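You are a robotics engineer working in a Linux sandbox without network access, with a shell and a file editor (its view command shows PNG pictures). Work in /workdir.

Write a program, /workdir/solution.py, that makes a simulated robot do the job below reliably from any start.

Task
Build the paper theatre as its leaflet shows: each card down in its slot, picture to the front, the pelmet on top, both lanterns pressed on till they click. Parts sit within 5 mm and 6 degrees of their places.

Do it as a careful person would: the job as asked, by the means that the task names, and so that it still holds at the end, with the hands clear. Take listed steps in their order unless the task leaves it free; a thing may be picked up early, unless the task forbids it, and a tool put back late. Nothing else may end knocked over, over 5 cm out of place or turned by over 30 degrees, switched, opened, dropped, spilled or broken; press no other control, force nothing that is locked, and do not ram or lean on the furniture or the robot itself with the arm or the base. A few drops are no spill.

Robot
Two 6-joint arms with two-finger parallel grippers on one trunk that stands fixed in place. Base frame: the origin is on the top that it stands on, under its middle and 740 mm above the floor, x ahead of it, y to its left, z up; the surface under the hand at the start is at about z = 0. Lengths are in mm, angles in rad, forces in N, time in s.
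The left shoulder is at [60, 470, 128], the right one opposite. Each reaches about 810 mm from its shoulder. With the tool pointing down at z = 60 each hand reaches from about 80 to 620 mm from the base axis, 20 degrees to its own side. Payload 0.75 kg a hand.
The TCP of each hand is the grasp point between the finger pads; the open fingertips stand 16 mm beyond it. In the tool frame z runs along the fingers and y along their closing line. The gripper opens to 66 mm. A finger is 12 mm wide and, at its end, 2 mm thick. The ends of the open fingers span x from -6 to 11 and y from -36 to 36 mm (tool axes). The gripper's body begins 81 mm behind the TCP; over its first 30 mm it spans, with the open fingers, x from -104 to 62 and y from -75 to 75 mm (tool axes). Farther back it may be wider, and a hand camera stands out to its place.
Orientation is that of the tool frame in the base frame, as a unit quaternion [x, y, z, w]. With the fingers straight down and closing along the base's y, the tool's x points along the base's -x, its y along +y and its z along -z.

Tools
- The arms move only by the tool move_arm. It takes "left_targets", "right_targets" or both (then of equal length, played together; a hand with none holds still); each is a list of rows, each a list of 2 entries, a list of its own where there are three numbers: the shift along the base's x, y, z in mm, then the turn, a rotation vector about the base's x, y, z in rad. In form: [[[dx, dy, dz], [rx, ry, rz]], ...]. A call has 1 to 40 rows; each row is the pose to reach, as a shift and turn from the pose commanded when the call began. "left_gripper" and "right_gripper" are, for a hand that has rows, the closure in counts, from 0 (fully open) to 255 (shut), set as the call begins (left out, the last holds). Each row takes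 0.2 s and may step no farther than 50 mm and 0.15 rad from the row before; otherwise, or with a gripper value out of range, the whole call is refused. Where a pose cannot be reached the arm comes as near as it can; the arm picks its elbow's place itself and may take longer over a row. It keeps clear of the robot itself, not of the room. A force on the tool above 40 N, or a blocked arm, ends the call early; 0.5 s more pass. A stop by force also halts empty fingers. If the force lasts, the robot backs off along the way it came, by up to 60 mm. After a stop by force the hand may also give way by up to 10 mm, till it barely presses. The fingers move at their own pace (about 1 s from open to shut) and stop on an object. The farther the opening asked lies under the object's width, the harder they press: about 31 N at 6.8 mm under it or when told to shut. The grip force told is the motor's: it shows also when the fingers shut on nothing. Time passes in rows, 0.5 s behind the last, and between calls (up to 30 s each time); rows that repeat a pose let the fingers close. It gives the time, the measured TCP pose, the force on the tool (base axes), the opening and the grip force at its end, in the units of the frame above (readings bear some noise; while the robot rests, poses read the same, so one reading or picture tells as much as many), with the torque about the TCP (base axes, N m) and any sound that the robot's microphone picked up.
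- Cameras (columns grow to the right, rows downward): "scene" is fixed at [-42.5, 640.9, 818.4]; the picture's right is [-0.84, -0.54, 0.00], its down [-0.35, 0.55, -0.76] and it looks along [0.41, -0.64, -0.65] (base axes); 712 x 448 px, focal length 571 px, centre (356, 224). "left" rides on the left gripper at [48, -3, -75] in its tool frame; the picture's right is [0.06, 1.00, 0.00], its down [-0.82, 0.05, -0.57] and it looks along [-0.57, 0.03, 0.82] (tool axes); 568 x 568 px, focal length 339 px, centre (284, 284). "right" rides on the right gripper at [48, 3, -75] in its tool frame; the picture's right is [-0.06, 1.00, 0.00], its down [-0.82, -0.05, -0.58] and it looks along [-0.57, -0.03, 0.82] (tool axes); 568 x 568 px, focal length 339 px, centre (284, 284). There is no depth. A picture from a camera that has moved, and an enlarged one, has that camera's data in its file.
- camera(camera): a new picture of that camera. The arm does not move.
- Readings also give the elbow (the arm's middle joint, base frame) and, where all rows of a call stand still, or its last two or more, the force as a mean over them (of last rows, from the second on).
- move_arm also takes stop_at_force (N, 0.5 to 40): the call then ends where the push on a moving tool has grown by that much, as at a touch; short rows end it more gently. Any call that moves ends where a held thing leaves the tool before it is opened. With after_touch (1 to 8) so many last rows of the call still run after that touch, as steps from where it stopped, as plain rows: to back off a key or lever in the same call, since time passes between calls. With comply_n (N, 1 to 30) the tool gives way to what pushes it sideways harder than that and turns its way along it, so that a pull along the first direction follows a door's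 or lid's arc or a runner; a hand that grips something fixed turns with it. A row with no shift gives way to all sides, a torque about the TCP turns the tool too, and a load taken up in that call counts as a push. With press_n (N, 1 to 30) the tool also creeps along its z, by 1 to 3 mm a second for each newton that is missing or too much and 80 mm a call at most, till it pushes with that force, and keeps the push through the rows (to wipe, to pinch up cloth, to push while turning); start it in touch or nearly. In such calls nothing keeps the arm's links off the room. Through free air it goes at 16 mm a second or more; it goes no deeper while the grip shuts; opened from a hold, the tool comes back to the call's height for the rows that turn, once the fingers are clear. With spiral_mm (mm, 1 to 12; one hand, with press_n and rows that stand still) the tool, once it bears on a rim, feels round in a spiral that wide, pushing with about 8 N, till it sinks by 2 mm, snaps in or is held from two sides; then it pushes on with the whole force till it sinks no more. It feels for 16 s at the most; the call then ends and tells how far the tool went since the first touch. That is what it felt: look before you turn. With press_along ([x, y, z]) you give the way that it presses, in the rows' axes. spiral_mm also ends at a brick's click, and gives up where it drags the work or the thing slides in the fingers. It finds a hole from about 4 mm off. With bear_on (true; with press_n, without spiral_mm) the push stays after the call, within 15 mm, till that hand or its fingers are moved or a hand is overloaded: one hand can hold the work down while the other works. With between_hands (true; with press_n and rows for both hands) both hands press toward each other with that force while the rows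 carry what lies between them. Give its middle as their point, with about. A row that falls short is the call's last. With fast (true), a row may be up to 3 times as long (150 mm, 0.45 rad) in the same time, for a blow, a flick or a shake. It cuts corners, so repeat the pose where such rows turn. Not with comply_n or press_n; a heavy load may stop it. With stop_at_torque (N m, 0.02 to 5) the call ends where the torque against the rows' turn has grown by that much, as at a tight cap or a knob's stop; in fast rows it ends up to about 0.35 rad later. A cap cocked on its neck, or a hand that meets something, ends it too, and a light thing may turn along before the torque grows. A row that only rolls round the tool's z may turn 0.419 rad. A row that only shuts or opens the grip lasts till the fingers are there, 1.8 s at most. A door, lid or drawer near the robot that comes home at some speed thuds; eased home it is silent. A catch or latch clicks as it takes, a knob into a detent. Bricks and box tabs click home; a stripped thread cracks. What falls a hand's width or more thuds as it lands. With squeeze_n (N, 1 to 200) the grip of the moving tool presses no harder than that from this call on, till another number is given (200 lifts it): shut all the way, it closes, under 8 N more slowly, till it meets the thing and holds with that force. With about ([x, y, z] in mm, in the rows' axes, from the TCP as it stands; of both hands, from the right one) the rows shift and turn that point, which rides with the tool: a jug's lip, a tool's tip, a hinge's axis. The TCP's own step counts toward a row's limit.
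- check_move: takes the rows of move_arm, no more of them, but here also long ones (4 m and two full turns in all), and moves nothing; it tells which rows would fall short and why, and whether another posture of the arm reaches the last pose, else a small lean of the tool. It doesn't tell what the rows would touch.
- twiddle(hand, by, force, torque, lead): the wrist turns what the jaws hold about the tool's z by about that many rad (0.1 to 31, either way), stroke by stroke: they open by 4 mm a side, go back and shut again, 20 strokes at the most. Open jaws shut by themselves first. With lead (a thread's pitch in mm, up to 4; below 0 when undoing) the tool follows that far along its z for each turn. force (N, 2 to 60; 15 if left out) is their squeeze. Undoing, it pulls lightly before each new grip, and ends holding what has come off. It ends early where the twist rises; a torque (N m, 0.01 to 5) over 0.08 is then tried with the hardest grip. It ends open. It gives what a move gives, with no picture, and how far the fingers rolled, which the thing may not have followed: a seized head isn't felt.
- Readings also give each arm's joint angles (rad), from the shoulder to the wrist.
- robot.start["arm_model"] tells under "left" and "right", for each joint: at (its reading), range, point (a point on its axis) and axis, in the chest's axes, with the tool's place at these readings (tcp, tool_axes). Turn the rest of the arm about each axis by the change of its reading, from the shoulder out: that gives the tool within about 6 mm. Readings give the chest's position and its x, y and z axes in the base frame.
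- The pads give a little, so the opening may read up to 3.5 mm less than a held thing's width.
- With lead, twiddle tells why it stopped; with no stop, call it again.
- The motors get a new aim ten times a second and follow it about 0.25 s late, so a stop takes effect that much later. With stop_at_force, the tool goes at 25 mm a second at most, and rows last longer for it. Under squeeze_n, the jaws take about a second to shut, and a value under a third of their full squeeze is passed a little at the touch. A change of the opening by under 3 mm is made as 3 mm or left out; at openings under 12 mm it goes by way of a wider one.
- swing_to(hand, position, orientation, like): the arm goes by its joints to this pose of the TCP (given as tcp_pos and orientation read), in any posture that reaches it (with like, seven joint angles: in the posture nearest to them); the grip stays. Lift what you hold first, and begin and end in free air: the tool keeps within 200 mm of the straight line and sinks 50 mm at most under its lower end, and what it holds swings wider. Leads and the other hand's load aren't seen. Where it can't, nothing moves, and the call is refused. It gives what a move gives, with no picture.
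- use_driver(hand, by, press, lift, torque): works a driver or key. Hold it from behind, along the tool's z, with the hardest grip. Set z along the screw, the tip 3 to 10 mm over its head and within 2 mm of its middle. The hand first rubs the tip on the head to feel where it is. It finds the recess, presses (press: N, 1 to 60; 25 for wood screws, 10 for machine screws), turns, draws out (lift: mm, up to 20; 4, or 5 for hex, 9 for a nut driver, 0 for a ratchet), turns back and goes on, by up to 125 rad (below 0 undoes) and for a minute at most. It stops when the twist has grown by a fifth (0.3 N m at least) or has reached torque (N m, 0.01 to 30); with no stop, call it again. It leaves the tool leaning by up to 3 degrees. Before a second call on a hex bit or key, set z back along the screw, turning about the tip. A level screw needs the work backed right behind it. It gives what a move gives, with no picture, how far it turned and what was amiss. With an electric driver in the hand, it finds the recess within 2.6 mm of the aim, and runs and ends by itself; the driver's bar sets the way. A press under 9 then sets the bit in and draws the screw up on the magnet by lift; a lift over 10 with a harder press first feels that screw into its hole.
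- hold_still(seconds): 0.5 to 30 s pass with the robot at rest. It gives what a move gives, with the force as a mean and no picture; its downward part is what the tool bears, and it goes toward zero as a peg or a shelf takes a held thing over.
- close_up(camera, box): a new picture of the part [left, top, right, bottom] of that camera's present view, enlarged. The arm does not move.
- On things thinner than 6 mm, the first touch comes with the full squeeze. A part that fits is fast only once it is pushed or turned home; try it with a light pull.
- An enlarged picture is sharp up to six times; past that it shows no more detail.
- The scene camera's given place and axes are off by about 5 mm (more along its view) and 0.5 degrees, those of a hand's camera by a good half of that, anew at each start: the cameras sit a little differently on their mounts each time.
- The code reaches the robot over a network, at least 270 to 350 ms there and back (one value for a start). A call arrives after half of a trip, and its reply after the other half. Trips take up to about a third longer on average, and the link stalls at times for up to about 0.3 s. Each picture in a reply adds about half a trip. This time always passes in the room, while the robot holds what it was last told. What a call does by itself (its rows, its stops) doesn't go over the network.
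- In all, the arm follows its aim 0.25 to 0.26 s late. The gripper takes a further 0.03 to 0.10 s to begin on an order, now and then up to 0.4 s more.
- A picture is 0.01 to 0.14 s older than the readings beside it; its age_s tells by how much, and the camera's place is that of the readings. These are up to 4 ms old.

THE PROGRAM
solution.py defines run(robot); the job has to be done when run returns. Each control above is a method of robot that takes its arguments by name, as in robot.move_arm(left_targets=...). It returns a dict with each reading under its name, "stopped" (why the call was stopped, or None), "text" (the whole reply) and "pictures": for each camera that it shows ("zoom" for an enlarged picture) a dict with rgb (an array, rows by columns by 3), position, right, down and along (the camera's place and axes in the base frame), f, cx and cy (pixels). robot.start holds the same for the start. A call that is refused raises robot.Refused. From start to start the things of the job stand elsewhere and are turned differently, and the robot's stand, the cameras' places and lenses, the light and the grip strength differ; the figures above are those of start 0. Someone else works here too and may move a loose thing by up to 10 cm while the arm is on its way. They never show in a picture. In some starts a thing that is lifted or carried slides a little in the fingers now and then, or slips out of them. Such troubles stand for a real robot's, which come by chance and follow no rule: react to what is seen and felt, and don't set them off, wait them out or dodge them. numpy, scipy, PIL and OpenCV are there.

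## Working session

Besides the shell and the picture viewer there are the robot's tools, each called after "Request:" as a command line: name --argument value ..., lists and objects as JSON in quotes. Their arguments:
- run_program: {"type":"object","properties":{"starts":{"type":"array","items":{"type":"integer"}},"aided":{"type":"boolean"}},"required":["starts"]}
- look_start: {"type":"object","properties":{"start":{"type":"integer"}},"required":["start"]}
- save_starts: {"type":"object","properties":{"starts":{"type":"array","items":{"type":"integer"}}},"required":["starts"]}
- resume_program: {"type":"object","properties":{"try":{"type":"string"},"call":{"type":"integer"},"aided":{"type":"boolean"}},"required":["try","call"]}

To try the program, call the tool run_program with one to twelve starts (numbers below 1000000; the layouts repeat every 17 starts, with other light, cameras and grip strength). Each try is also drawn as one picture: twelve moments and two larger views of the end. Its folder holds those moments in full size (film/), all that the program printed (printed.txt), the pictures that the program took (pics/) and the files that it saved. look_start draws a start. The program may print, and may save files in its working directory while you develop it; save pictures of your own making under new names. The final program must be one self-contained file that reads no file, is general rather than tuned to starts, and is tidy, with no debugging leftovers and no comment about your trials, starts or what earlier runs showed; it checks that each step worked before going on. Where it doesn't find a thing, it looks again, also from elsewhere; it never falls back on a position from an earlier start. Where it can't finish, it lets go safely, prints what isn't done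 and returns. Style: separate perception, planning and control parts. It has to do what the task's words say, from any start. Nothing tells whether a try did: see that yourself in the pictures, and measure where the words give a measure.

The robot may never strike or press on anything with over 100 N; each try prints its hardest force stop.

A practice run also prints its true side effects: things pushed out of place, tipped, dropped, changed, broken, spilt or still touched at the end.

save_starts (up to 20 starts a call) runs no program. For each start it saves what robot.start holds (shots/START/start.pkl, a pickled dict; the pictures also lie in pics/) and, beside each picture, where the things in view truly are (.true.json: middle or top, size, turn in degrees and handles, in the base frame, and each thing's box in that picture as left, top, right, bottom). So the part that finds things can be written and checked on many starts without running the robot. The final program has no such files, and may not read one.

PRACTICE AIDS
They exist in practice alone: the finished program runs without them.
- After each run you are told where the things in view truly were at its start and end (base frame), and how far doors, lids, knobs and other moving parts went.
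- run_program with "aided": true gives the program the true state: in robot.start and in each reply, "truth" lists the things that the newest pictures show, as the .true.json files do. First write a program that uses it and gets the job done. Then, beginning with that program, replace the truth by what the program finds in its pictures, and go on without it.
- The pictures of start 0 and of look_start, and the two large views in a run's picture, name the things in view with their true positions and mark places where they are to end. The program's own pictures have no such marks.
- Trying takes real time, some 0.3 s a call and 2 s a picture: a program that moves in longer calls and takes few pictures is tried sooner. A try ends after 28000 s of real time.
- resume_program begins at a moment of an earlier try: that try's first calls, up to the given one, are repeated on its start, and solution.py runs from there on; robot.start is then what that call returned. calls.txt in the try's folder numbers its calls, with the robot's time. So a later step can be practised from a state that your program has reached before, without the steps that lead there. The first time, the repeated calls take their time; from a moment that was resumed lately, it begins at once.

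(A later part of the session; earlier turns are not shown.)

```bash
cd /workdir && cat src/g_plan.py
```

```text
# ======================================================================================================
# Planning: where things are, how to take them and where to look from
# ======================================================================================================

ARM_SIGN = {'left': 1, 'right': -1}
FULL_OPENING = 66.0
HOVER = 4.0             # between a part and its place, before it goes in
HEADROOM = 20.0         # between a travelling hand and the tallest thing
ELBOW_ROOM = 65.0       # between an elbow's axis and a wall
NEAREST_WALL = 620.0    # to either side of the trunk
RACK_TO_WALL = 315.0    # from the middle of the right rack
STRETCHED = 0.7         # an elbow's angle under which friction alone reads as nearly a force that stops the arm
FIELD = 0.8             # the tangent of half a hand camera's field of view
NOWHERE = np.zeros((0, 3))
TRUNK = Solid.round(np.r_[ring(40, 0), ring(40, 900)][::4])
TABLE = Solid.round(box([-500, 1000], [-1000, 1000], [-50, 0]))
WALL = Solid.round(box([-500, 1000], [-1, 1], [0, 900]))
ARM_BASES = [Solid.round(np.vstack(rings)[::4] + [60, sign * 470, 0]) for sign in (1, -1)
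             for rings in ((ring(105, 0), ring(105, 10), ring(62, 82)), (ring(50, 82), ring(50, 160)))]
FIXTURES = [TRUNK, TABLE] + ARM_BASES


class Trouble(Exception):
    """A step could not be done."""


class Misjudged(Trouble):
    """A closer look has shown that a step must be planned anew."""


class Barred(Trouble):
    """The robot does not take an arm to the pose that is commanded."""


FAULTS = (Trouble, ArithmeticError, LookupError, ValueError, cv2.error)


@dataclass(eq=False)
class Thing:
    """A board on the table, or a part and the board that it stands on."""
    kind: object
    local: np.ndarray
    board: object = None

    @property
    def pose(self):
        return self.local if self.board is None else self.board.pose @ self.local

    @property
    def solid(self):
        return self.kind.solid.moved(self.pose)


class World:
    def __init__(self):
        self.stage, self.cards, self.pelmet, self.things, self.surveyed = None, [], None, [], False
        self.walls = [-NEAREST_WALL, NEAREST_WALL]

    def floors_at(self, point):
        """The heights of what a lantern with its middle here may rest on: a board, the table or, at an edge, either."""
        boards = [thing for thing in self.things if isinstance(thing.kind, Board)]
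        outside = [(board.kind.height, board.solid.distance(np.r_[point[:2], 8][None], 10)) for board in boards]
        return {height for height, by in outside if by < 6} | ({0.0} if all(by > 2 for _, by in outside) else set())

    def solids(self, *without):
        return [thing.solid for thing in self.things if thing not in without]

    def obstacles(self, *without):
        pegs = [PEG.moved(self.stage.pose @ pose([*peg, 0])) for peg in PEGS if self.stage]
        return FIXTURES + [WALL.moved(pose(Y * y)) for y in self.walls] + pegs + self.solids(*without)

    def card_points(self, *without):
        """A cloud over the cards, which are too thin to be met by one over the hand."""
        cards = [thing for thing in self.cards if thing in self.things and thing not in without]
        return np.vstack([NOWHERE] + [apply(card.pose, card.kind.skin) for card in cards])

    def ceiling(self):
        tallest = max(card.height for card, *_ in CARD_STEPS) + STAGE_TOP
        return max([tallest] + [solid.corners[:, 2].max() for solid in self.solids()]) + HEADROOM


def clearance(points, solids, limit=25.0):
    return min(solid.distance(points, limit) for solid in solids)


def between(start, end, step):
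    """Poses along the straight way, without the first."""
    way = gap(start, end)
    count = max(1, int(np.ceil(max(np.linalg.norm(way[:3]), 300 * np.linalg.norm(way[3:])) / step)))
    return [nudged(start, way * i / count) for i in range(1, count + 1)]


def swept(skin, poses, step=15.0):
    along = poses[:1] + [at for start, end in zip(poses, poses[1:]) for at in between(start, end, step)]
    return np.vstack([apply(at, skin) for at in along])


def raised(tool, ceiling):
    """The tool's pose, straight up from this one, at which the whole hand is over the ceiling."""
    return shifted(tool, Z * max(0.0, ceiling - apply(tool, FINGERTIP)[2] + 10))


def elbow_room(world, calibration, joints):
    return np.diff([world.walls[0], calibration.chain.walk(joints)[1][2, 1], world.walls[1]]).min()


def posture(world, calibration, tool):
    """The joint angles for a tool pose, or None. The elbow is up and bent, the wrist bent and off the waist's axis."""
    wrist = apply(tool, [0, 0, -200]) - calibration.chain.points[0]
    waist = np.arctan2(wrist[1], wrist[0])
    roll = (waist - np.arctan2(-tool[1, 0], -tool[0, 0]) + np.pi) % (2 * np.pi) - np.pi
    mirror = np.sign(calibration.chain.axes[0, 2])
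    joints = calibration.joints(tool, np.array([mirror * waist, 0, 1.6, 0, 1.4, mirror * np.clip(roll, -2.8, 2.8)]))
    if joints is None or joints[2] < 0.55 or joints[4] < 0.3 or abs(joints[3]) > 1.6 or np.hypot(*wrist[:2]) < 70:
        return None
    limits = calibration.chain.limits
    within = (joints > limits[:, 0] + 0.12).all() and (joints < limits[:, 1] - 0.12).all()
    return joints if within and elbow_room(world, calibration, joints) > ELBOW_ROOM else None


def arm_points(calibration, joints):
    """A sparse cloud over the hand and along the arm's links."""
    _, places, _ = calibration.chain.walk(joints)
    links = np.r_[np.linspace(places[1], places[2], 5), np.linspace(places[2], places[4], 8)]
    return np.r_[links, apply(calibration.tool(joints), hand_skin(FULL_OPENING)[::12])]


def apart(points, others):
    return cdist(points, others).min(initial=np.inf) > 65


def straight(calibration, joints, tools, step):
    """The joint angles that take the tool through these poses in straight lines."""
    path = []
    for start, end in zip([calibration.tool(joints)] + tools, tools):
        for tool in between(start, end, step):
            joints = calibration.joints(tool, joints)
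            if joints is None:
                raise Trouble('an arm cannot reach that far')
            path.append(joints)
    return path


def ascent(calibration, joints, ceiling, step):
    """The joint angles that take the fingertips straight up over the ceiling. The hand leans toward its shoulder as
    far as it must to get there."""
    high = raised(calibration.tool(joints), ceiling)
    tip = apply(high, FINGERTIP)
    axis = unit(np.cross(tip - calibration.chain.points[0], Z))
    for lean in np.radians(range(0, 41, 8)):
        tool = pose(tip, turn(axis * lean)) @ pose(-tip) @ high
        top = calibration.joints(tool, joints)
        if top is not None and top[2] > min(joints[2], 0.5) - 0.01:
            return straight(calibration, joints, [tool], step)
    raise Trouble('an arm cannot rise far enough')


def route(world, calibration, start, goal):
    """The joint angles that take an empty hand from one posture to another, over everything if need be, or None."""
    if goal is None:
        return None
    obstacles, skin = world.obstacles(), hand_skin(FULL_OPENING)
    hands = np.vstack([apply(calibration.tool(joints), skin) for joints in (start, goal)])
    room = max(clearance(hands, obstacles, 33) - 8, TRUNK.distance(hands, 14) - 2)
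    least = min(ELBOW_ROOM, elbow_room(world, calibration, start)) - 8
    ceilings = [0] * world.surveyed + [world.ceiling() + extra for extra in (0, 30, 70)]
    for by_hub, ceiling in itertools.product((False, True), ceilings):
        try:
            up, down = [[joints] + ascent(calibration, joints, ceiling, 40) for joints in (start, goal)]
        except Trouble:
            continue
        halfway = (up[-1] + down[-1]) / 2
        stops = [up[-1]] + [np.r_[min(halfway[0], 0.9), -0.1, 1.6, 0, 1.6, halfway[5]]] * by_hub + [down[-1]]
        across = [joints for first, last in zip(stops, stops[1:])
                  for joints in np.linspace(first, last, int(np.abs(first - last).max() / 0.11) + 3)]
        path = up + across + down[::-1]
        if (clearance(swept(skin, [calibration.tool(joints) for joints in across], 30), obstacles) >= room
                and min(elbow_room(world, calibration, joints) for joints in path) > least):
            return [joints for before, joints in zip(path, path[1:]) if np.abs(joints - before).max() > 1e-4] or [goal]
    return None


def looking(calibration, target, azimuth_deg, elevation_deg, distance, lift_deg=0.0, roll_deg=0.0):
    """The tool pose whose camera sees the target from the front, or from this far round to the left of it."""
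    azimuth, elevation, lift, roll = np.radians([azimuth_deg, elevation_deg, lift_deg, roll_deg])
    along = np.array([np.cos(azimuth) * np.cos(elevation), -np.sin(azimuth) * np.cos(elevation), -np.sin(elevation)])
    right = unit(np.cross(Z, along))
    rotation = np.c_[right, np.cross(along, right), along] @ turn(Z * roll) @ turn(-X * lift)
    return pose(target - along * distance, rotation) @ inverse(calibration.mount)


def free_posture(world, calibration, tool):
    """The joint angles for a pose at which the hand and arm are well clear of everything, or None."""
    hand = apply(tool, hand_skin(FULL_OPENING))
    lowest = 60 if world.surveyed else world.ceiling()
    if hand[:, 0].min() < -70 or hand[:, 2].min() < lowest or clearance(hand, world.obstacles(), 35) < 35:
        return None
    joints = posture(world, calibration, tool)
    if joints is None or joints[2] < STRETCHED or abs(joints[5]) > 2.4:
        return None
    if posture(world, calibration, raised(tool, world.ceiling())) is None:
        return None
    return joints if TRUNK.distance(arm_points(calibration, joints)[:13], 60) >= 60 else None


def vantages(world, calibration, edges, solids, avoid=NOWHERE, framing=NOWHERE, elevations=(22, 34, 48),
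             azimuths=range(-70, 71, 14), clear=0.85):
    """Postures from which these edges are seen well, the best first. The arm keeps clear of the points to avoid,
    and the picture takes in the points to frame."""
    target, ranked = (edges.points.min(0) + edges.points.max(0)) / 2, []
    for azimuth, elevation, distance in itertools.product(azimuths, elevations, (190, 240, 300, 370, 450)):
        eye = (looking(calibration, target, azimuth, elevation, distance) @ calibration.mount)[:3, 3]
        merit = edges.seen_from(eye, solids + [TRUNK]).mean() - (azimuth / 90) ** 2 - distance / 1500 - elevation / 250
        ranked += [(merit - abs(roll) / 1500, azimuth, elevation, distance, roll) for roll in (0, -55, 55)]
    for _, azimuth, elevation, distance, roll in sorted(ranked, reverse=True):
        tool = looking(calibration, target, azimuth, elevation, distance, 8, roll)
        camera = tool @ calibration.mount
        framed = apply(inverse(camera), framing)
        if (edges.seen_from(camera[:3, 3], finger_solids(tool, FULL_OPENING)).mean() < clear
                or (np.abs(framed[:, :2]) > FIELD * framed[:, 2:]).any()):
            continue
        joints = free_posture(world, calibration, tool)
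        if joints is not None and apart(arm_points(calibration, joints), avoid):
            yield joints


def survey_postures(world, calibration, sign, stage):
    """Postures that see the stage from near by, each as unlike the earlier ones as may be."""
    options = []
    for azimuth, elevation, roll in itertools.product((20, 45, 65, 80, 95, 110), (33, 43, 55, 70), (0, -40, 40)):
        tools = (looking(calibration, stage[:3, 3], sign * azimuth, elevation, distance, 10, roll)
                 for distance in (260, 300, 340, 390, 440))
        postures = (free_posture(world, calibration, tool) for tool in tools)
        options += itertools.islice((joints for joints in postures if joints is not None), 1)
    chosen = [np.mean(options, axis=0)]
    while options:
        novelty = cdist(options, chosen).min(1)
        chosen.append(options.pop(novelty.argmax() if len(chosen) > 1 else novelty.argmin()))
        yield chosen[-1]


def pinching(point, sign, tilt):
    """The tool's pose in a card's frame, with the fingertips at this point. The hand leans toward its own side."""
    rotation = turn(-X * sign * tilt) @ np.c_[sign * Y, sign * X, -Z]
    return pose(point, rotation) @ pose(-FINGERTIP)


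@dataclass
class Transfer:
    """How a part goes from where it stands to its place."""
    side: str
    hold: np.ndarray     # the part's pose in the tool's frame
    start: np.ndarray    # the part's pose as it is taken
    height: float = 0.0          # of the part's frame while it is carried
    taking: np.ndarray = None    # clouds of where the arm passes as it takes the part, and as it places it
    placing: np.ndarray = None

    def tool(self, where):
        return where @ inverse(self.hold)

    def aloft(self, where):
        return self.tool(shifted(where, Z * (self.height - where[2, 3])))


def access(world, calibration, tool, part, opening, most=6.0):
    """How much room the hand has as it comes straight down to a pose, less a toll for a stretched or twisted arm,
    and the arm's postures there and above. None if it is out of reach."""
    path, postures = [tool, raised(tool, world.ceiling())], []
    for at in path:
        postures.append(posture(world, calibration, at))
        if postures[-1] is None:
            return None
    room = min(clearance(swept(hand_skin(opening), path), world.obstacles(part), most),
               clearance(world.card_points(part), hand_solids(tool, opening), most))
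    return room - 4 * max(0.0, 1.0 - min(joints[2] for joints in postures)) - 0.2 * abs(postures[0][5]), postures


def plan_transfer(world, calibrations, permits, part, goal):
    """The arm, grip, tilt and carrying height that leave the most room, of those that the robot permits."""
    kind, ranked = part.kind, []
    for side, (rank, point), tilt in itertools.product(calibrations, enumerate(kind.grips), kind.tilts):
        calibration, grip = calibrations[side], pinching(point, ARM_SIGN[side], tilt)
        placing = access(world, calibration, goal @ grip, part, kind.opening)
        for start in (part.pose @ pose(rotation=turn(Z * yaw)) for yaw in kind.yaws if placing):
            taking = access(world, calibration, start @ grip, part, kind.span)
            if taking:
                merit = min(taking[0], placing[0]) + 0.1 * taking[0] - kind.toll * tilt - 0.3 * rank
                ranked.append((merit, Transfer(side, inverse(grip), start), taking[1], placing[1]))
    tallest = max(thing.solid.corners[:, 2].max() for thing in world.things if world.stage in (thing, thing.board))
    for _, transfer, taking, placing in sorted(ranked, key=lambda entry: -entry[0]):
        calibration = calibrations[transfer.side]
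        load = np.r_[hand_skin(kind.opening)[::3], apply(transfer.hold, kind.skin)]
        for transfer.height in np.arange(tallest + TAB_DEPTH + 22, world.ceiling() + 45, 10):
            way = [transfer.aloft(transfer.start), transfer.aloft(goal)]
            if clearance(swept(load, way), world.obstacles(part)) >= 18:
                break
        aloft = [posture(world, calibration, tool) for tool in way]
        if all(joints is not None for joints in aloft) and permits(transfer.side, transfer.tool(transfer.start)):
            transfer.taking = np.vstack([arm_points(calibration, joints) for joints in taking + aloft[:1]])
            transfer.placing = np.vstack([arm_points(calibration, joints) for joints in placing + aloft[1:]])
            return transfer
    raise Trouble(f'neither arm can take the {kind.name} to its place')


def upright(where):
    return where[2, 2] > 0.9


def clearings(world, part, room):
    """Spots on the table before the stage that have this much room."""
    spots = [apply(world.stage.pose, [x, y, -STAGE_TOP]) for x in (-125, -165) for y in (-40, -100, 0, 60, 150)]
    others = [solid for solid in world.obstacles(part) if solid is not TABLE]
    return [spot for spot in spots if clearance(np.array([spot + 10 * Z]), others, room) >= room]


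def lying_grip(lean_deg, flip):
    """The tool's pose in the frame of a lying lantern, with the hand leaning toward its cap."""
    rotation = turn(Y * np.radians(lean_deg)) @ np.c_[flip * Z, -flip * Y, X]
    return pose(Z * 7 + 3.5 * rotation[:, 2], rotation) @ pose(-FINGERTIP)


def plan_righting(world, calibrations, permits, part):
    """How to take a lying lantern and the pose to set it down in: steep enough to fall on its base, or else
    lying again, where the hand can lean toward its cap."""
    obstacles = world.obstacles(part)

    def ease(side, tool):
        """Above zero where the hand can come down to this pose."""
        if clearance(apply(tool, BODY_SKIN), obstacles) < 10:
            return -1.0
        reached = access(world, calibrations[side], shifted(tool, Z * 3), part, LANTERN.span, 3)
        return reached[0] - 0.3 / reached[1][0][4] if reached else -1.0

    sides = sorted(calibrations, key=lambda side: -ARM_SIGN[side] * part.pose[1, 3])
    starts, takings = [part.pose @ pose(rotation=turn(Z * roll)) for roll in np.radians([0, 15, -15])], []
    for side, lean, flip in itertools.product(sides, (45, 35, 25, 15, 0, -15, -30), (1, -1)):
        grip = lying_grip(lean, flip)
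        usable = (start for start in starts if ease(side, start @ grip) > 0 and permits(side, start @ grip))
        takings += [(lean, Transfer(side, inverse(grip), start)) for start in itertools.islice(usable, 1)]
    ways = [(min(lean + tilt, 90), transfer) for lean, transfer in takings for tilt in (50, 40) if lean + tilt > 62]
    ways += [(0, transfer) for lean, transfer in sorted(takings, key=lambda entry: abs(entry[0]))]
    for rise, transfer in ways:
        ranked = []
        for spot, heading in itertools.product(clearings(world, part, 40)[:3], LANTERN.yaws):
            goal = resting(*spot[:2], 0.0, heading) @ pose(Z * 7, turn(-Y * np.radians(rise))) @ pose(-Z * 7)
            goal = shifted(goal, -Z * apply(goal, LANTERN.body)[:, 2].min())
            tools = [transfer.tool(goal)] + [goal @ lying_grip(35, -1)] * (not rise)
            ranked.append((min(ease(transfer.side, tool) for tool in tools), goal))
        for merit, goal in sorted(ranked, key=lambda entry: -entry[0]):
            if merit > 0 and permits(transfer.side, transfer.tool(goal)):
                return transfer, goal
    raise Trouble('a lantern lies out of reach')
```

```bash
cd /workdir && cp solution.py dev/final_041.py && md5sum solution.py && tail -30 solution.py
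```

```text
bc1e309742c7d29b02dcce7501671fe6  solution.py
    def steps(self):
        """The leaflet's steps: what each is called, and what does it."""
        cards = [(card.name, lambda i=i, slot=slot: self.fit_card(CardErrand, self.world.cards[i], [*slot, 0]))
                 for i, (card, _, _, slot) in enumerate(CARD_STEPS)]
        return ([('lantern', functools.partial(self.fit_lantern, peg)) for peg in PEGS] + cards
                + [('pelmet', lambda: self.fit_card(PelmetErrand, self.world.pelmet, PELMET_PLACE))])

    def build(self):
        left = self.steps()
        try:
            Survey(self.crew).carry_out()
            while left:
                left[0][1]()
                left.pop(0)
        except FAULTS as fault:
            print(f'Stopped: {fault}. Not done: {", ".join(name for name, _ in left)}.')
        else:
            print('The theatre is built.')
        self.stand_back()

    def stand_back(self):
        for arm in self.crew.arms.values():
            try:
                self.crew.park(arm)
            except FAULTS as fault:
                print(f'The {arm.side} arm stays where it is: {fault}.')


def run(robot):
    Builder(robot).build()
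```

Request:
run_program --starts '[112,113,114,115,116,117,118,119,120,121,122,123]'

```text
start 112: the program ran to its end; ended at 1162 s after 667 calls; force stops 0; side effects: none; picture: runs/041_start112/film.png
truly, at the start (base frame, mm): flower bed card middle [184.0, 178.0, 21.0], turned -90.0 degrees; goose card middle [234.0, 108.0, 37.0], turned -90.0 degrees; owl card middle [234.0, 248.0, 40.0], turned -90.0 degrees; cake card middle [234.0, 178.0, 45.0], turned -90.0 degrees; hills card middle [289.0, 178.0, 37.0], turned -90.0 degrees; night sky card middle [356.0, 178.0, 69.0], turned -90.0 degrees; blossom tree card middle [287.0, -228.0, 57.0], turned -90.0 degrees; blossom tree card middle [291.0, -368.0, 57.0], turned -90.0 degrees; fir tree card middle [287.0, -298.0, 60.0], turned -90.0 degrees; fir tree card middle [352.0, -373.0, 60.0], turned -90.0 degrees; curtain card middle [352.0, -301.0, 71.0], turned -90.0 degrees; curtain card middle [356.0, -215.0, 71.0], turned -90.0 degrees; red pelmet middle [234.0, -298.0, 25.0], turned -90.0 degrees; yellow lantern middle [189.0, -226.0, 27.0], turned -105.0 degrees; yellow lantern middle [183.0, -326.0, 24.0], turned 149.0 degrees; theatre leaflet middle [529.0, 5.0, 133.0], turned -82.0 degrees
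truly, at the end (base frame, mm): flower bed card middle [211.0, -59.0, 27.0], turned -89.0 degrees; goose card middle [235.0, -35.0, 43.0], turned -90.0 degrees; owl card middle [236.0, -84.0, 46.0], turned -90.0 degrees; cake card middle [259.0, -59.0, 51.0], turned -90.0 degrees; hills card middle [283.0, -59.0, 43.0], turned -90.0 degrees; night sky card middle [305.0, -58.0, 75.0], turned -90.0 degrees; blossom tree card middle [235.0, 11.0, 63.0], turned -89.0 degrees; blossom tree card middle [236.0, -130.0, 63.0], turned -89.0 degrees; fir tree card middle [259.0, -9.0, 66.0], turned -90.0 degrees; fir tree card middle [260.0, -110.0, 66.0], turned -89.0 degrees; curtain card middle [187.0, 16.0, 77.0], turned -89.0 degrees; curtain card middle [189.0, -135.0, 77.0], turned -89.0 degrees; red pelmet middle [189.0, -61.0, 153.0], turned -88.0 degrees; yellow lantern middle [187.0, -26.0, 33.0], turned -80.0 degrees; yellow lantern middle [188.0, -94.0, 33.0], turned 116.0 degrees; album front cover middle [262.0, 400.0, 18.0], turned -90.0 degrees
The theatre is built.

start 113: the program ran to its end; ended at 3 s after 1 calls; force stops 0; side effects: none; picture: runs/041_start113/film.png
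truly, at the start (base frame, mm): flower bed card middle [234.0, 128.0, 21.0], turned -90.0 degrees; goose card middle [284.0, 58.0, 37.0], turned -90.0 degrees; owl card middle [284.0, 198.0, 40.0], turned -90.0 degrees; cake card middle [284.0, 128.0, 45.0], turned -90.0 degrees; hills card middle [339.0, 128.0, 37.0], turned -90.0 degrees; night sky card middle [406.0, 128.0, 69.0], turned -90.0 degrees; blossom tree card middle [338.0, -278.0, 57.0], turned -90.0 degrees; blossom tree card middle [341.0, -418.0, 57.0], turned -90.0 degrees; fir tree card middle [338.0, -348.0, 60.0], turned -90.0 degrees; fir tree card middle [403.0, -423.0, 60.0], turned -90.0 degrees; curtain card middle [402.0, -350.0, 71.0], turned -90.0 degrees; curtain card middle [406.0, -265.0, 71.0], turned -90.0 degrees; red pelmet middle [284.0, -348.0, 25.0], turned -90.0 degrees; yellow lantern middle [248.0, -300.0, 24.0], turned -86.0 degrees; yellow lantern middle [249.0, -356.0, 27.0], turned -88.0 degrees; theatre stage middle [299.0, -110.0, 15.0], turned -90.0 degrees
truly, at the end (base frame, mm): flower bed card middle [234.0, 128.0, 21.0], turned -90.0 degrees; goose card middle [284.0, 58.0, 37.0], turned -90.0 degrees; owl card middle [284.0, 198.0, 40.0], turned -90.0 degrees; cake card middle [284.0, 128.0, 45.0], turned -90.0 degrees; hills card middle [339.0, 128.0, 37.0], turned -90.0 degrees; night sky card middle [406.0, 128.0, 69.0], turned -90.0 degrees; blossom tree card middle [338.0, -278.0, 57.0], turned -90.0 degrees; blossom tree card middle [341.0, -418.0, 57.0], turned -90.0 degrees; fir tree card middle [338.0, -348.0, 60.0], turned -90.0 degrees; fir tree card middle [403.0, -423.0, 60.0], turned -90.0 degrees; curtain card middle [402.0, -350.0, 71.0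], turned -90.0 degrees; curtain card middle [406.0, -265.0, 71.0], turned -90.0 degrees; red pelmet middle [284.0, -348.0, 25.0], turned -90.0 degrees; yellow lantern middle [248.0, -300.0, 24.0], turned -86.0 degrees; yellow lantern middle [249.0, -356.0, 27.0], turned -88.0 degrees; theatre stage middle [299.0, -110.0, 15.0], turned -90.0 degrees
Stopped: the left arm has no clear way. Not done: lantern, lantern, flower bed, goose, owl, cake, row of hills, fir tree, fir tree, blossom tree, blossom tree, night sky, left curtain, right curtain, pelmet.
The left arm stays where it is: the left arm has no clear way.

start 114: the program ran to its end; ended at 1033 s after 585 calls; force stops 0; side effects: none; picture: runs/041_start114/film.png
truly, at the start (base frame, mm): flower bed card middle [234.0, 128.0, 21.0], turned -90.0 degrees; goose card middle [284.0, 58.0, 37.0], turned -90.0 degrees; owl card middle [284.0, 198.0, 40.0], turned -90.0 degrees; cake card middle [284.0, 128.0, 45.0], turned -90.0 degrees; hills card middle [339.0, 128.0, 37.0], turned -90.0 degrees; night sky card middle [406.0, 128.0, 69.0], turned -90.0 degrees; blossom tree card middle [337.0, -278.0, 57.0], turned -90.0 degrees; blossom tree card middle [341.0, -418.0, 57.0], turned -90.0 degrees; fir tree card middle [337.0, -348.0, 60.0], turned -90.0 degrees; fir tree card middle [402.0, -423.0, 60.0], turned -90.0 degrees; curtain card middle [402.0, -351.0, 71.0], turned -90.0 degrees; curtain card middle [406.0, -265.0, 71.0], turned -90.0 degrees; red pelmet middle [284.0, -348.0, 25.0], turned -90.0 degrees; yellow lantern middle [244.0, -270.0, 27.0], turned -101.0 degrees; yellow lantern middle [244.0, -376.0, 27.0], turned -86.0 degrees; spacer strip middle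 [362.0, 450.0, 15.0], turned -90.0 degrees
truly, at the end (base frame, mm): flower bed card middle [262.0, -106.0, 27.0], turned -90.0 degrees; goose card middle [286.0, -81.0, 43.0], turned -90.0 degrees; owl card middle [286.0, -131.0, 46.0], turned -90.0 degrees; cake card middle [310.0, -106.0, 51.0], turned -90.0 degrees; hills card middle [334.0, -106.0, 43.0], turned -90.0 degrees; night sky card middle [356.0, -106.0, 75.0], turned -90.0 degrees; blossom tree card middle [287.0, -36.0, 63.0], turned -90.0 degrees; blossom tree card middle [286.0, -176.0, 63.0], turned -90.0 degrees; fir tree card middle [310.0, -57.0, 66.0], turned -90.0 degrees; fir tree card middle [310.0, -156.0, 66.0], turned -90.0 degrees; curtain card middle [237.0, -30.0, 77.0], turned -89.0 degrees; curtain card middle [239.0, -181.0, 77.0], turned -89.0 degrees; red pelmet middle [238.0, -107.0, 153.0], turned -89.0 degrees; yellow lantern middle [238.0, -140.0, 33.0], turned -67.0 degrees; yellow lantern middle [238.0, -72.0, 33.0], turned -27.0 degrees; album front cover middle [312.0, 350.0, 18.0], turned -90.0 degrees
The theatre is built.

start 115: the program ran to its end; ended at 1119 s after 606 calls; force stops 1, the hardest at 40 N; side effects: none; picture: runs/041_start115/film.png
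truly, at the start (base frame, mm): flower bed card middle [184.0, 128.0, 21.0], turned -90.0 degrees; goose card middle [234.0, 58.0, 37.0], turned -90.0 degrees; owl card middle [234.0, 198.0, 40.0], turned -90.0 degrees; cake card middle [234.0, 128.0, 45.0], turned -90.0 degrees; hills card middle [289.0, 128.0, 37.0], turned -90.0 degrees; night sky card middle [356.0, 128.0, 69.0], turned -90.0 degrees; blossom tree card middle [287.0, -278.0, 57.0], turned -90.0 degrees; blossom tree card middle [291.0, -418.0, 57.0], turned -90.0 degrees; fir tree card middle [287.0, -348.0, 60.0], turned -90.0 degrees; fir tree card middle [352.0, -423.0, 60.0], turned -90.0 degrees; curtain card middle [352.0, -351.0, 71.0], turned -90.0 degrees; curtain card middle [356.0, -265.0, 71.0], turned -90.0 degrees; red pelmet middle [234.0, -348.0, 25.0], turned -90.0 degrees; yellow lantern middle [179.0, -270.0, 27.0], turned -95.0 degrees; yellow lantern middle [188.0, -366.0, 27.0], turned -96.0 degrees; spacer strip middle [312.0, 450.0, 15.0], turned -90.0 degrees
truly, at the end (base frame, mm): flower bed card middle [213.0, -111.0, 27.0], turned -90.0 degrees; goose card middle [237.0, -85.0, 43.0], turned -90.0 degrees; owl card middle [237.0, -136.0, 46.0], turned -90.0 degrees; cake card middle [261.0, -111.0, 51.0], turned -90.0 degrees; hills card middle [285.0, -111.0, 43.0], turned -90.0 degrees; night sky card middle [312.0, -111.0, 75.0], turned -90.0 degrees; blossom tree card middle [237.0, -41.0, 63.0], turned -90.0 degrees; blossom tree card middle [237.0, -180.0, 63.0], turned -90.0 degrees; fir tree card middle [263.0, -62.0, 66.0], turned -90.0 degrees; fir tree card middle [261.0, -161.0, 66.0], turned -90.0 degrees; curtain card middle [188.0, -36.0,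 77.0], turned -89.0 degrees; curtain card middle [189.0, -187.0, 77.0], turned -89.0 degrees; red pelmet middle [188.0, -112.0, 153.0], turned -89.0 degrees; yellow lantern middle [189.0, -145.0, 33.0], turned -65.0 degrees; yellow lantern middle [189.0, -77.0, 33.0], turned -33.0 degrees; album front cover middle [262.0, 350.0, 18.0], turned -90.0 degrees
The theatre is built.

start 116: the program ran to its end; ended at 1252 s after 694 calls; force stops 0; side effects: none; picture: runs/041_start116/film.png
truly, at the start (base frame, mm): flower bed card middle [234.0, 128.0, 21.0], turned -90.0 degrees; goose card middle [284.0, 58.0, 37.0], turned -90.0 degrees; owl card middle [284.0, 198.0, 40.0], turned -90.0 degrees; cake card middle [284.0, 128.0, 45.0], turned -90.0 degrees; hills card middle [339.0, 128.0, 37.0], turned -90.0 degrees; night sky card middle [406.0, 128.0, 69.0], turned -90.0 degrees; blossom tree card middle [337.0, -278.0, 57.0], turned -90.0 degrees; blossom tree card middle [341.0, -418.0, 57.0], turned -90.0 degrees; fir tree card middle [337.0, -348.0, 60.0], turned -90.0 degrees; fir tree card middle [402.0, -423.0, 60.0], turned -90.0 degrees; curtain card middle [402.0, -351.0, 71.0], turned -90.0 degrees; curtain card middle [406.0, -265.0, 71.0], turned -90.0 degrees; red pelmet middle [284.0, -348.0, 25.0], turned -90.0 degrees; yellow lantern middle [236.0, -318.0, 24.0], turned 106.0 degrees; yellow lantern middle [243.0, -383.0, 27.0], turned -85.0 degrees; theatre stage middle [299.0, -110.0, 15.0], turned -90.0 degrees
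truly, at the end (base frame, mm): flower bed card middle [263.0, -110.0, 27.0], turned -90.0 degrees; goose card middle [287.0, -85.0, 43.0], turned -90.0 degrees; owl card middle [287.0, -135.0, 46.0], turned -90.0 degrees; cake card middle [310.0, -110.0, 51.0], turned -90.0 degrees; hills card middle [335.0, -111.0, 43.0], turned -90.0 degrees; night sky card middle [357.0, -110.0, 75.0], turned -90.0 degrees; blossom tree card middle [287.0, -40.0, 63.0], turned -90.0 degrees; blossom tree card middle [287.0, -180.0, 63.0], turned -90.0 degrees; fir tree card middle [311.0, -60.0, 66.0], turned -90.0 degrees; fir tree card middle [311.0, -161.0, 66.0], turned -90.0 degrees; curtain card middle [238.0, -35.0, 77.0], turned -89.0 degrees; curtain card middle [239.0, -185.0, 77.0], turned -89.0 degrees; red pelmet middle [238.0, -111.0, 153.0], turned -89.0 degrees; yellow lantern middle [239.0, -144.0, 33.0], turned 119.0 degrees; yellow lantern middle [239.0, -76.0, 33.0], turned -28.0 degrees; green album page middle [400.0, 345.0, 16.0], turned -90.0 degrees
The theatre is built.

start 117: the program ran to its end; ended at 1222 s after 687 calls; force stops 0; side effects: none; picture: runs/041_start117/film.png
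truly, at the start (base frame, mm): flower bed card middle [234.0, 128.0, 21.0], turned -90.0 degrees; goose card middle [284.0, 58.0, 37.0], turned -90.0 degrees; owl card middle [284.0, 198.0, 40.0], turned -90.0 degrees; cake card middle [284.0, 128.0, 45.0], turned -90.0 degrees; hills card middle [339.0, 128.0, 37.0], turned -90.0 degrees; night sky card middle [406.0, 128.0, 69.0], turned -90.0 degrees; blossom tree card middle [337.0, -278.0, 57.0], turned -90.0 degrees; blossom tree card middle [341.0, -418.0, 57.0], turned -90.0 degrees; fir tree card middle [337.0, -348.0, 60.0], turned -90.0 degrees; fir tree card middle [402.0, -423.0, 60.0], turned -90.0 degrees; curtain card middle [402.0, -351.0, 71.0], turned -90.0 degrees; curtain card middle [406.0, -265.0, 71.0], turned -90.0 degrees; red pelmet middle [284.0, -348.0, 25.0], turned -90.0 degrees; yellow lantern middle [231.0, -317.0, 24.0], turned -64.0 degrees; yellow lantern middle [243.0, -381.0, 27.0], turned -114.0 degrees; theatre stage middle [299.0, -110.0, 15.0], turned -90.0 degrees
truly, at the end (base frame, mm): flower bed card middle [261.0, -110.0, 27.0], turned -90.0 degrees; goose card middle [285.0, -85.0, 43.0], turned -90.0 degrees; owl card middle [285.0, -135.0, 46.0], turned -90.0 degrees; cake card middle [309.0, -110.0, 51.0], turned -90.0 degrees; hills card middle [333.0, -110.0, 43.0], turned -90.0 degrees; night sky card middle [360.0, -110.0, 75.0], turned -90.0 degrees; blossom tree card middle [285.0, -40.0, 63.0], turned -90.0 degrees; blossom tree card middle [286.0, -180.0, 63.0], turned -90.0 degrees; fir tree card middle [309.0, -60.0, 66.0], turned -90.0 degrees; fir tree card middle [309.0, -161.0, 66.0], turned -90.0 degrees; curtain card middle [237.0, -35.0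, 77.0], turned -89.0 degrees; curtain card middle [239.0, -185.0, 77.0], turned -89.0 degrees; red pelmet middle [239.0, -111.0, 153.0], turned -89.0 degrees; yellow lantern middle [237.0, -144.0, 33.0], turned 101.0 degrees; yellow lantern middle [237.0, -76.0, 33.0], turned -63.0 degrees; thumb nut middle [224.0, 425.0, 12.0], turned -90.0 degrees
The theatre is built.

start 118: the program ran to its end; ended at 1079 s after 599 calls; force stops 0; side effects: none; picture: runs/041_start118/film.png
truly, at the start (base frame, mm): flower bed card middle [234.0, 178.0, 21.0], turned -90.0 degrees; goose card middle [284.0, 108.0, 37.0], turned -90.0 degrees; owl card middle [284.0, 248.0, 40.0], turned -90.0 degrees; cake card middle [284.0, 178.0, 45.0], turned -90.0 degrees; hills card middle [339.0, 178.0, 37.0], turned -90.0 degrees; night sky card middle [406.0, 178.0, 69.0], turned -90.0 degrees; blossom tree card middle [337.0, -228.0, 57.0], turned -90.0 degrees; blossom tree card middle [341.0, -368.0, 57.0], turned -90.0 degrees; fir tree card middle [337.0, -298.0, 60.0], turned -90.0 degrees; fir tree card middle [402.0, -373.0, 60.0], turned -90.0 degrees; curtain card middle [402.0, -301.0, 71.0], turned -90.0 degrees; curtain card middle [406.0, -215.0, 71.0], turned -90.0 degrees; red pelmet middle [284.0, -298.0, 25.0], turned -90.0 degrees; yellow lantern middle [248.0, -276.0, 27.0], turned -72.0 degrees; yellow lantern middle [230.0, -377.0, 27.0], turned -93.0 degrees; theatre stage middle [299.0, -60.0, 15.0], turned -90.0 degrees
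truly, at the end (base frame, mm): flower bed card middle [263.0, -60.0, 27.0], turned -90.0 degrees; goose card middle [287.0, -35.0, 43.0], turned -90.0 degrees; owl card middle [287.0, -85.0, 46.0], turned -90.0 degrees; cake card middle [311.0, -59.0, 51.0], turned -90.0 degrees; hills card middle [335.0, -59.0, 43.0], turned -90.0 degrees; night sky card middle [361.0, -59.0, 75.0], turned -90.0 degrees; blossom tree card middle [287.0, 10.0, 63.0], turned -90.0 degrees; blossom tree card middle [287.0, -130.0, 63.0], turned -90.0 degrees; fir tree card middle [311.0, -10.0, 66.0], turned -90.0 degrees; fir tree card middle [311.0, -111.0, 66.0], turned -90.0 degrees; curtain card middle [239.0, 15.0, 77.0], turned -89.0 degrees; curtain card middle [240.0, -135.0, 77.0], turned -89.0 degrees; red pelmet middle [241.0, -61.0, 153.0], turned -89.0 degrees; yellow lantern middle [239.0, -26.0, 33.0], turned 18.0 degrees; yellow lantern middle [239.0, -94.0, 33.0], turned -30.0 degrees; green album page middle [400.0, 395.0, 16.0], turned -90.0 degrees
The theatre is built.

start 119: the program ran to its end; ended at 1454 s after 776 calls; force stops 7, the hardest at 51 N; side effects: none; picture: runs/041_start119/film.png
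truly, at the start (base frame, mm): flower bed card middle [234.0, 128.0, 21.0], turned -90.0 degrees; goose card middle [284.0, 58.0, 37.0], turned -90.0 degrees; owl card middle [284.0, 198.0, 40.0], turned -90.0 degrees; cake card middle [284.0, 128.0, 45.0], turned -90.0 degrees; hills card middle [339.0, 128.0, 37.0], turned -90.0 degrees; night sky card middle [406.0, 128.0, 69.0], turned -90.0 degrees; blossom tree card middle [338.0, -278.0, 57.0], turned -90.0 degrees; blossom tree card middle [341.0, -418.0, 57.0], turned -90.0 degrees; fir tree card middle [338.0, -348.0, 60.0], turned -90.0 degrees; fir tree card middle [403.0, -423.0, 60.0], turned -90.0 degrees; curtain card middle [402.0, -350.0, 71.0], turned -90.0 degrees; curtain card middle [406.0, -265.0, 71.0], turned -90.0 degrees; red pelmet middle [284.0, -348.0, 25.0], turned -90.0 degrees; yellow lantern middle [250.0, -316.0, 27.0], turned -82.0 degrees; yellow lantern middle [245.0, -402.0, 24.0], turned 172.0 degrees; spacer strip middle [362.0, 450.0, 15.0], turned -90.0 degrees
truly, at the end (base frame, mm): flower bed card middle [262.0, -108.0, 27.0], turned -90.0 degrees; goose card middle [286.0, -84.0, 43.0], turned -90.0 degrees; owl card middle [286.0, -134.0, 46.0], turned -90.0 degrees; cake card middle [310.0, -108.0, 51.0], turned -90.0 degrees; hills card middle [334.0, -109.0, 43.0], turned -90.0 degrees; night sky card middle [356.0, -108.0, 75.0], turned -90.0 degrees; blossom tree card middle [286.0, -38.0, 63.0], turned -90.0 degrees; blossom tree card middle [286.0, -179.0, 63.0], turned -91.0 degrees; fir tree card middle [310.0, -59.0, 66.0], turned -90.0 degrees; fir tree card middle [310.0, -159.0, 66.0], turned -90.0 degrees; curtain card middle [238.0, -34.0,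 77.0], turned -89.0 degrees; curtain card middle [239.0, -184.0, 77.0], turned -89.0 degrees; red pelmet middle [239.0, -110.0, 153.0], turned -89.0 degrees; yellow lantern middle [238.0, -75.0, 33.0], turned 8.0 degrees; yellow lantern middle [238.0, -143.0, 33.0], turned 127.0 degrees; album front cover middle [312.0, 350.0, 18.0], turned -90.0 degrees
The theatre is built.

start 120: the program ran to its end; ended at 1056 s after 570 calls; force stops 0; side effects: none; picture: runs/041_start120/film.png
truly, at the start (base frame, mm): flower bed card middle [234.0, 128.0, 21.0], turned -90.0 degrees; goose card middle [284.0, 58.0, 37.0], turned -90.0 degrees; owl card middle [284.0, 198.0, 40.0], turned -90.0 degrees; cake card middle [284.0, 128.0, 45.0], turned -90.0 degrees; hills card middle [339.0, 128.0, 37.0], turned -90.0 degrees; night sky card middle [406.0, 128.0, 69.0], turned -90.0 degrees; blossom tree card middle [338.0, -278.0, 57.0], turned -90.0 degrees; blossom tree card middle [341.0, -418.0, 57.0], turned -90.0 degrees; fir tree card middle [338.0, -348.0, 60.0], turned -90.0 degrees; fir tree card middle [403.0, -423.0, 60.0], turned -90.0 degrees; curtain card middle [402.0, -350.0, 71.0], turned -90.0 degrees; curtain card middle [406.0, -265.0, 71.0], turned -90.0 degrees; red pelmet middle [284.0, -348.0, 25.0], turned -90.0 degrees; yellow lantern middle [234.0, -327.0, 27.0], turned -102.0 degrees; yellow lantern middle [250.0, -391.0, 27.0], turned -97.0 degrees; spacer strip middle [362.0, 450.0, 15.0], turned -90.0 degrees
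truly, at the end (base frame, mm): flower bed card middle [263.0, -109.0, 27.0], turned -90.0 degrees; goose card middle [287.0, -84.0, 43.0], turned -90.0 degrees; owl card middle [287.0, -135.0, 46.0], turned -90.0 degrees; cake card middle [311.0, -110.0, 51.0], turned -90.0 degrees; hills card middle [335.0, -109.0, 43.0], turned -90.0 degrees; night sky card middle [357.0, -109.0, 75.0], turned -90.0 degrees; blossom tree card middle [287.0, -39.0, 63.0], turned -90.0 degrees; blossom tree card middle [287.0, -179.0, 63.0], turned -90.0 degrees; fir tree card middle [311.0, -60.0, 66.0], turned -90.0 degrees; fir tree card middle [311.0, -160.0, 66.0], turned -90.0 degrees; curtain card middle [239.0, -34.0, 77.0], turned -89.0 degrees; curtain card middle [241.0, -185.0, 77.0], turned -89.0 degrees; red pelmet middle [241.0, -111.0, 153.0], turned -89.0 degrees; yellow lantern middle [239.0, -75.0, 33.0], turned -42.0 degrees; yellow lantern middle [239.0, -143.0, 33.0], turned -9.0 degrees; spacer strip middle [362.0, 500.0, 15.0], turned -90.0 degrees
The theatre is built.

start 121: the program ran to its end; ended at 1242 s after 682 calls; force stops 0; side effects: none; picture: runs/041_start121/film.png
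truly, at the start (base frame, mm): flower bed card middle [234.0, 178.0, 21.0], turned -90.0 degrees; goose card middle [284.0, 108.0, 37.0], turned -90.0 degrees; owl card middle [284.0, 248.0, 40.0], turned -90.0 degrees; cake card middle [284.0, 178.0, 45.0], turned -90.0 degrees; hills card middle [339.0, 178.0, 37.0], turned -90.0 degrees; night sky card middle [406.0, 178.0, 69.0], turned -90.0 degrees; blossom tree card middle [337.0, -228.0, 57.0], turned -90.0 degrees; blossom tree card middle [341.0, -368.0, 57.0], turned -90.0 degrees; fir tree card middle [337.0, -298.0, 60.0], turned -90.0 degrees; fir tree card middle [402.0, -373.0, 60.0], turned -90.0 degrees; curtain card middle [402.0, -301.0, 71.0], turned -90.0 degrees; curtain card middle [406.0, -215.0, 71.0], turned -90.0 degrees; red pelmet middle [284.0, -298.0, 25.0], turned -90.0 degrees; yellow lantern middle [223.0, -254.0, 24.0], turned -69.0 degrees; yellow lantern middle [234.0, -376.0, 27.0], turned -82.0 degrees; theatre stage middle [299.0, -60.0, 15.0], turned -90.0 degrees
truly, at the end (base frame, mm): flower bed card middle [261.0, -47.0, 27.0], turned -90.0 degrees; goose card middle [285.0, -22.0, 43.0], turned -90.0 degrees; owl card middle [285.0, -73.0, 46.0], turned -90.0 degrees; cake card middle [309.0, -48.0, 51.0], turned -90.0 degrees; hills card middle [333.0, -47.0, 43.0], turned -90.0 degrees; night sky card middle [355.0, -47.0, 75.0], turned -90.0 degrees; blossom tree card middle [285.0, 23.0, 63.0], turned -90.0 degrees; blossom tree card middle [285.0, -117.0, 63.0], turned -90.0 degrees; fir tree card middle [309.0, 2.0, 66.0], turned -90.0 degrees; fir tree card middle [309.0, -97.0, 66.0], turned -90.0 degrees; curtain card middle [237.0, 28.0, 77.0], turned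 -89.0 degrees; curtain card middle [239.0, -123.0, 77.0], turned -89.0 degrees; red pelmet middle [239.0, -48.0, 153.0], turned -89.0 degrees; yellow lantern middle [237.0, -81.0, 33.0], turned 64.0 degrees; yellow lantern middle [237.0, -13.0, 33.0], turned -19.0 degrees; album front cover middle [312.0, 400.0, 18.0], turned -90.0 degrees
The theatre is built.

start 122: the program ran to its end; ended at 1007 s after 584 calls; force stops 0; side effects: none; picture: runs/041_start122/film.png
truly, at the start (base frame, mm): flower bed card middle [184.0, 128.0, 21.0], turned -90.0 degrees; goose card middle [234.0, 58.0, 37.0], turned -90.0 degrees; owl card middle [234.0, 198.0, 40.0], turned -90.0 degrees; cake card middle [234.0, 128.0, 45.0], turned -90.0 degrees; hills card middle [289.0, 128.0, 37.0], turned -90.0 degrees; night sky card middle [356.0, 128.0, 69.0], turned -90.0 degrees; blossom tree card middle [288.0, -278.0, 57.0], turned -90.0 degrees; blossom tree card middle [291.0, -418.0, 57.0], turned -90.0 degrees; fir tree card middle [288.0, -348.0, 60.0], turned -90.0 degrees; fir tree card middle [353.0, -423.0, 60.0], turned -90.0 degrees; curtain card middle [352.0, -350.0, 71.0], turned -90.0 degrees; curtain card middle [356.0, -265.0, 71.0], turned -90.0 degrees; red pelmet middle [234.0, -348.0, 25.0], turned -90.0 degrees; yellow lantern middle [190.0, -290.0, 27.0], turned -98.0 degrees; yellow lantern middle [193.0, -354.0, 27.0], turned -86.0 degrees; album leaflet middle [562.0, 550.0, 133.0], turned -90.0 degrees
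truly, at the end (base frame, mm): flower bed card middle [212.0, -109.0, 27.0], turned -90.0 degrees; goose card middle [235.0, -84.0, 43.0], turned -90.0 degrees; owl card middle [236.0, -134.0, 46.0], turned -90.0 degrees; cake card middle [260.0, -109.0, 51.0], turned -90.0 degrees; hills card middle [283.0, -108.0, 43.0], turned -90.0 degrees; night sky card middle [308.0, -108.0, 75.0], turned -90.0 degrees; blossom tree card middle [235.0, -39.0, 63.0], turned -90.0 degrees; blossom tree card middle [236.0, -179.0, 63.0], turned -90.0 degrees; fir tree card middle [259.0, -59.0, 66.0], turned -90.0 degrees; fir tree card middle [260.0, -159.0, 66.0], turned -90.0 degrees; curtain card middle [187.0, -34.0, 77.0], turned -89.0 degrees; curtain card middle [190.0, -184.0, 77.0], turned -89.0 degrees; red pelmet middle [190.0, -110.0, 153.0], turned -88.0 degrees; yellow lantern middle [188.0, -143.0, 33.0], turned -63.0 degrees; yellow lantern middle [187.0, -75.0, 33.0], turned -26.0 degrees; spacer strip middle [312.0, 450.0, 15.0], turned -90.0 degrees
The theatre is built.

start 123: the program ran to its end; ended at 1226 s after 690 calls; force stops 0; side effects: none; picture: runs/041_start123/film.png
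truly, at the start (base frame, mm): flower bed card middle [184.0, 78.0, 21.0], turned -90.0 degrees; goose card middle [234.0, 8.0, 37.0], turned -90.0 degrees; owl card middle [234.0, 148.0, 40.0], turned -90.0 degrees; cake card middle [234.0, 78.0, 45.0], turned -90.0 degrees; hills card middle [289.0, 78.0, 37.0], turned -90.0 degrees; night sky card middle [356.0, 78.0, 69.0], turned -90.0 degrees; blossom tree card middle [288.0, -328.0, 57.0], turned -90.0 degrees; blossom tree card middle [291.0, -468.0, 57.0], turned -90.0 degrees; fir tree card middle [288.0, -398.0, 60.0], turned -90.0 degrees; fir tree card middle [353.0, -473.0, 60.0], turned -90.0 degrees; curtain card middle [352.0, -400.0, 71.0], turned -90.0 degrees; curtain card middle [356.0, -315.0, 71.0], turned -90.0 degrees; red pelmet middle [234.0, -398.0, 25.0], turned -90.0 degrees; yellow lantern middle [187.0, -350.0, 27.0], turned -111.0 degrees; yellow lantern middle [188.0, -436.0, 24.0], turned 177.0 degrees; album leaflet middle [563.0, 500.0, 133.0], turned -90.0 degrees
truly, at the end (base frame, mm): flower bed card middle [214.0, -166.0, 27.0], turned -90.0 degrees; goose card middle [238.0, -141.0, 43.0], turned -91.0 degrees; owl card middle [238.0, -191.0, 46.0], turned -91.0 degrees; cake card middle [262.0, -166.0, 51.0], turned -90.0 degrees; hills card middle [286.0, -167.0, 43.0], turned -91.0 degrees; night sky card middle [310.0, -166.0, 75.0], turned -91.0 degrees; blossom tree card middle [238.0, -96.0, 63.0], turned -90.0 degrees; blossom tree card middle [237.0, -236.0, 63.0], turned -91.0 degrees; fir tree card middle [265.0, -117.0, 66.0], turned -91.0 degrees; fir tree card middle [262.0, -217.0, 66.0], turned -90.0 degrees; curtain card middle [190.0, -89.0,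 77.0], turned -90.0 degrees; curtain card middle [191.0, -241.0, 77.0], turned -90.0 degrees; red pelmet middle [191.0, -166.0, 153.0], turned -89.0 degrees; yellow lantern middle [190.0, -131.0, 33.0], turned -49.0 degrees; yellow lantern middle [190.0, -199.0, 33.0], turned 127.0 degrees; album front cover middle [262.0, 300.0, 18.0], turned -90.0 degrees
The theatre is built.
```

Request:
save_starts --starts '[113]'

```text
shots/113: start.pkl, pics/000_scene.true.json, pics/000_right.true.json, pics/000_left.true.json
```

```bash
cd /workdir; head -5 runs/041_start119/calls.txt; grep -vE "^[0-9]+ [0-9.]+ s (move_arm|camera|close_up|check_move|hold_still)$" runs/041_start119/calls.txt runs/041_start115/calls.txt | head -30; ls runs/041_start119/pics | head -3; ls shots | tr '\n' ' '; cat dev/fake.py | head -60
```

```text
1 2.0 s move_arm
2 6.1 s move_arm
3 6.5 s camera
4 11.8 s move_arm
5 12.2 s camera
000_left.json
000_left.png
000_right.json
0 1 10 11 113 12 13 14 15 16 2 3 4 5 6 7 8 9 """Dry run of the planner with perfect arms: python3 dev/fake.py"""
exec(open('/workdir/dev/lib.py').read())
import time
st=pickle.load(open('shots/12/start.pkl','rb'))
class R: start=st
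b=Builder(R); cal={s:a.calibration for s,a in b.arms.items()}
for S in ((299,-160),(249,-60),(249,-160)):
    w=World(); w.stage=Thing(STAGE,placement(*S,0,22)); racks=[Thing(RACK,placement(S[0]+20,S[1]+d,0,16)) for d in(238,-238)]
    cards=[Thing(c,pose([*s,0]),racks[r]) for c,r,s,_ in CARD_STEPS]; w.things=[w.stage]+racks+cards
    print(S)
    for s in cal:
        Q=list(survey_postures(w,cal[s],ARM_SIGN[s],w.stage.pose)); print('  ',s,len(Q),np.std(Q[:7],0),[int(np.linalg.norm(cal[s].camera(q)[:3,3]-w.stage.pose[:3,3])) for q in Q[:7]])
    w.surveyed=True
    for p,(c,_,_,slot) in zip(cards,CARD_STEPS):
        t0=time.time(); goal=w.stage.pose@pose([*slot,0])
        try: t=plan_transfer(w,cal,p,goal)
        except Trouble as e: print(e); continue
        t1=time.time(); g=inverse(t.hold); o='left' if t.side=='right' else 'right'; hover=shifted(goal,Z*16)
        room=[clearance(swept(hand_skin(CARD_OPENING),[x@g,raised(x@g,w.ceiling())]),w.obstacles(p)) for x in(p.pose,goal)]
        hid=w.solids(p,w.stage)+hand_solids(t.tool(hover),3)
        q=next(vantages(w,cal[o],c.edges.moved(hover),hid,t.placing)); eye=cal[o].camera(q)[:3,3]; d=eye-hover[:3,3]
        print(f'   {c.name:14s}{t.side:6s} tilt {np.degrees(np.arccos(-t.hold[2,2])):3.0f} tip',apply(g,FINGERTIP).round(),'h',t.height,'room',np.array(room),'elbow',posture(cal[t.side],goal@g)[2].round(2),'eye',eye.round(),'az %.0f seen %.2f'%(np.degrees(np.arctan2(d[1],-d[0])),c.edges.moved(hover).seen_from(eye,hid).mean()),apart(arm_points(cal[o],q),t.taking),'%.1f %.1f'%(t1-t0,time.time()-t1))
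        p.board,p.local=w.stage,pose([*slot,0])
```

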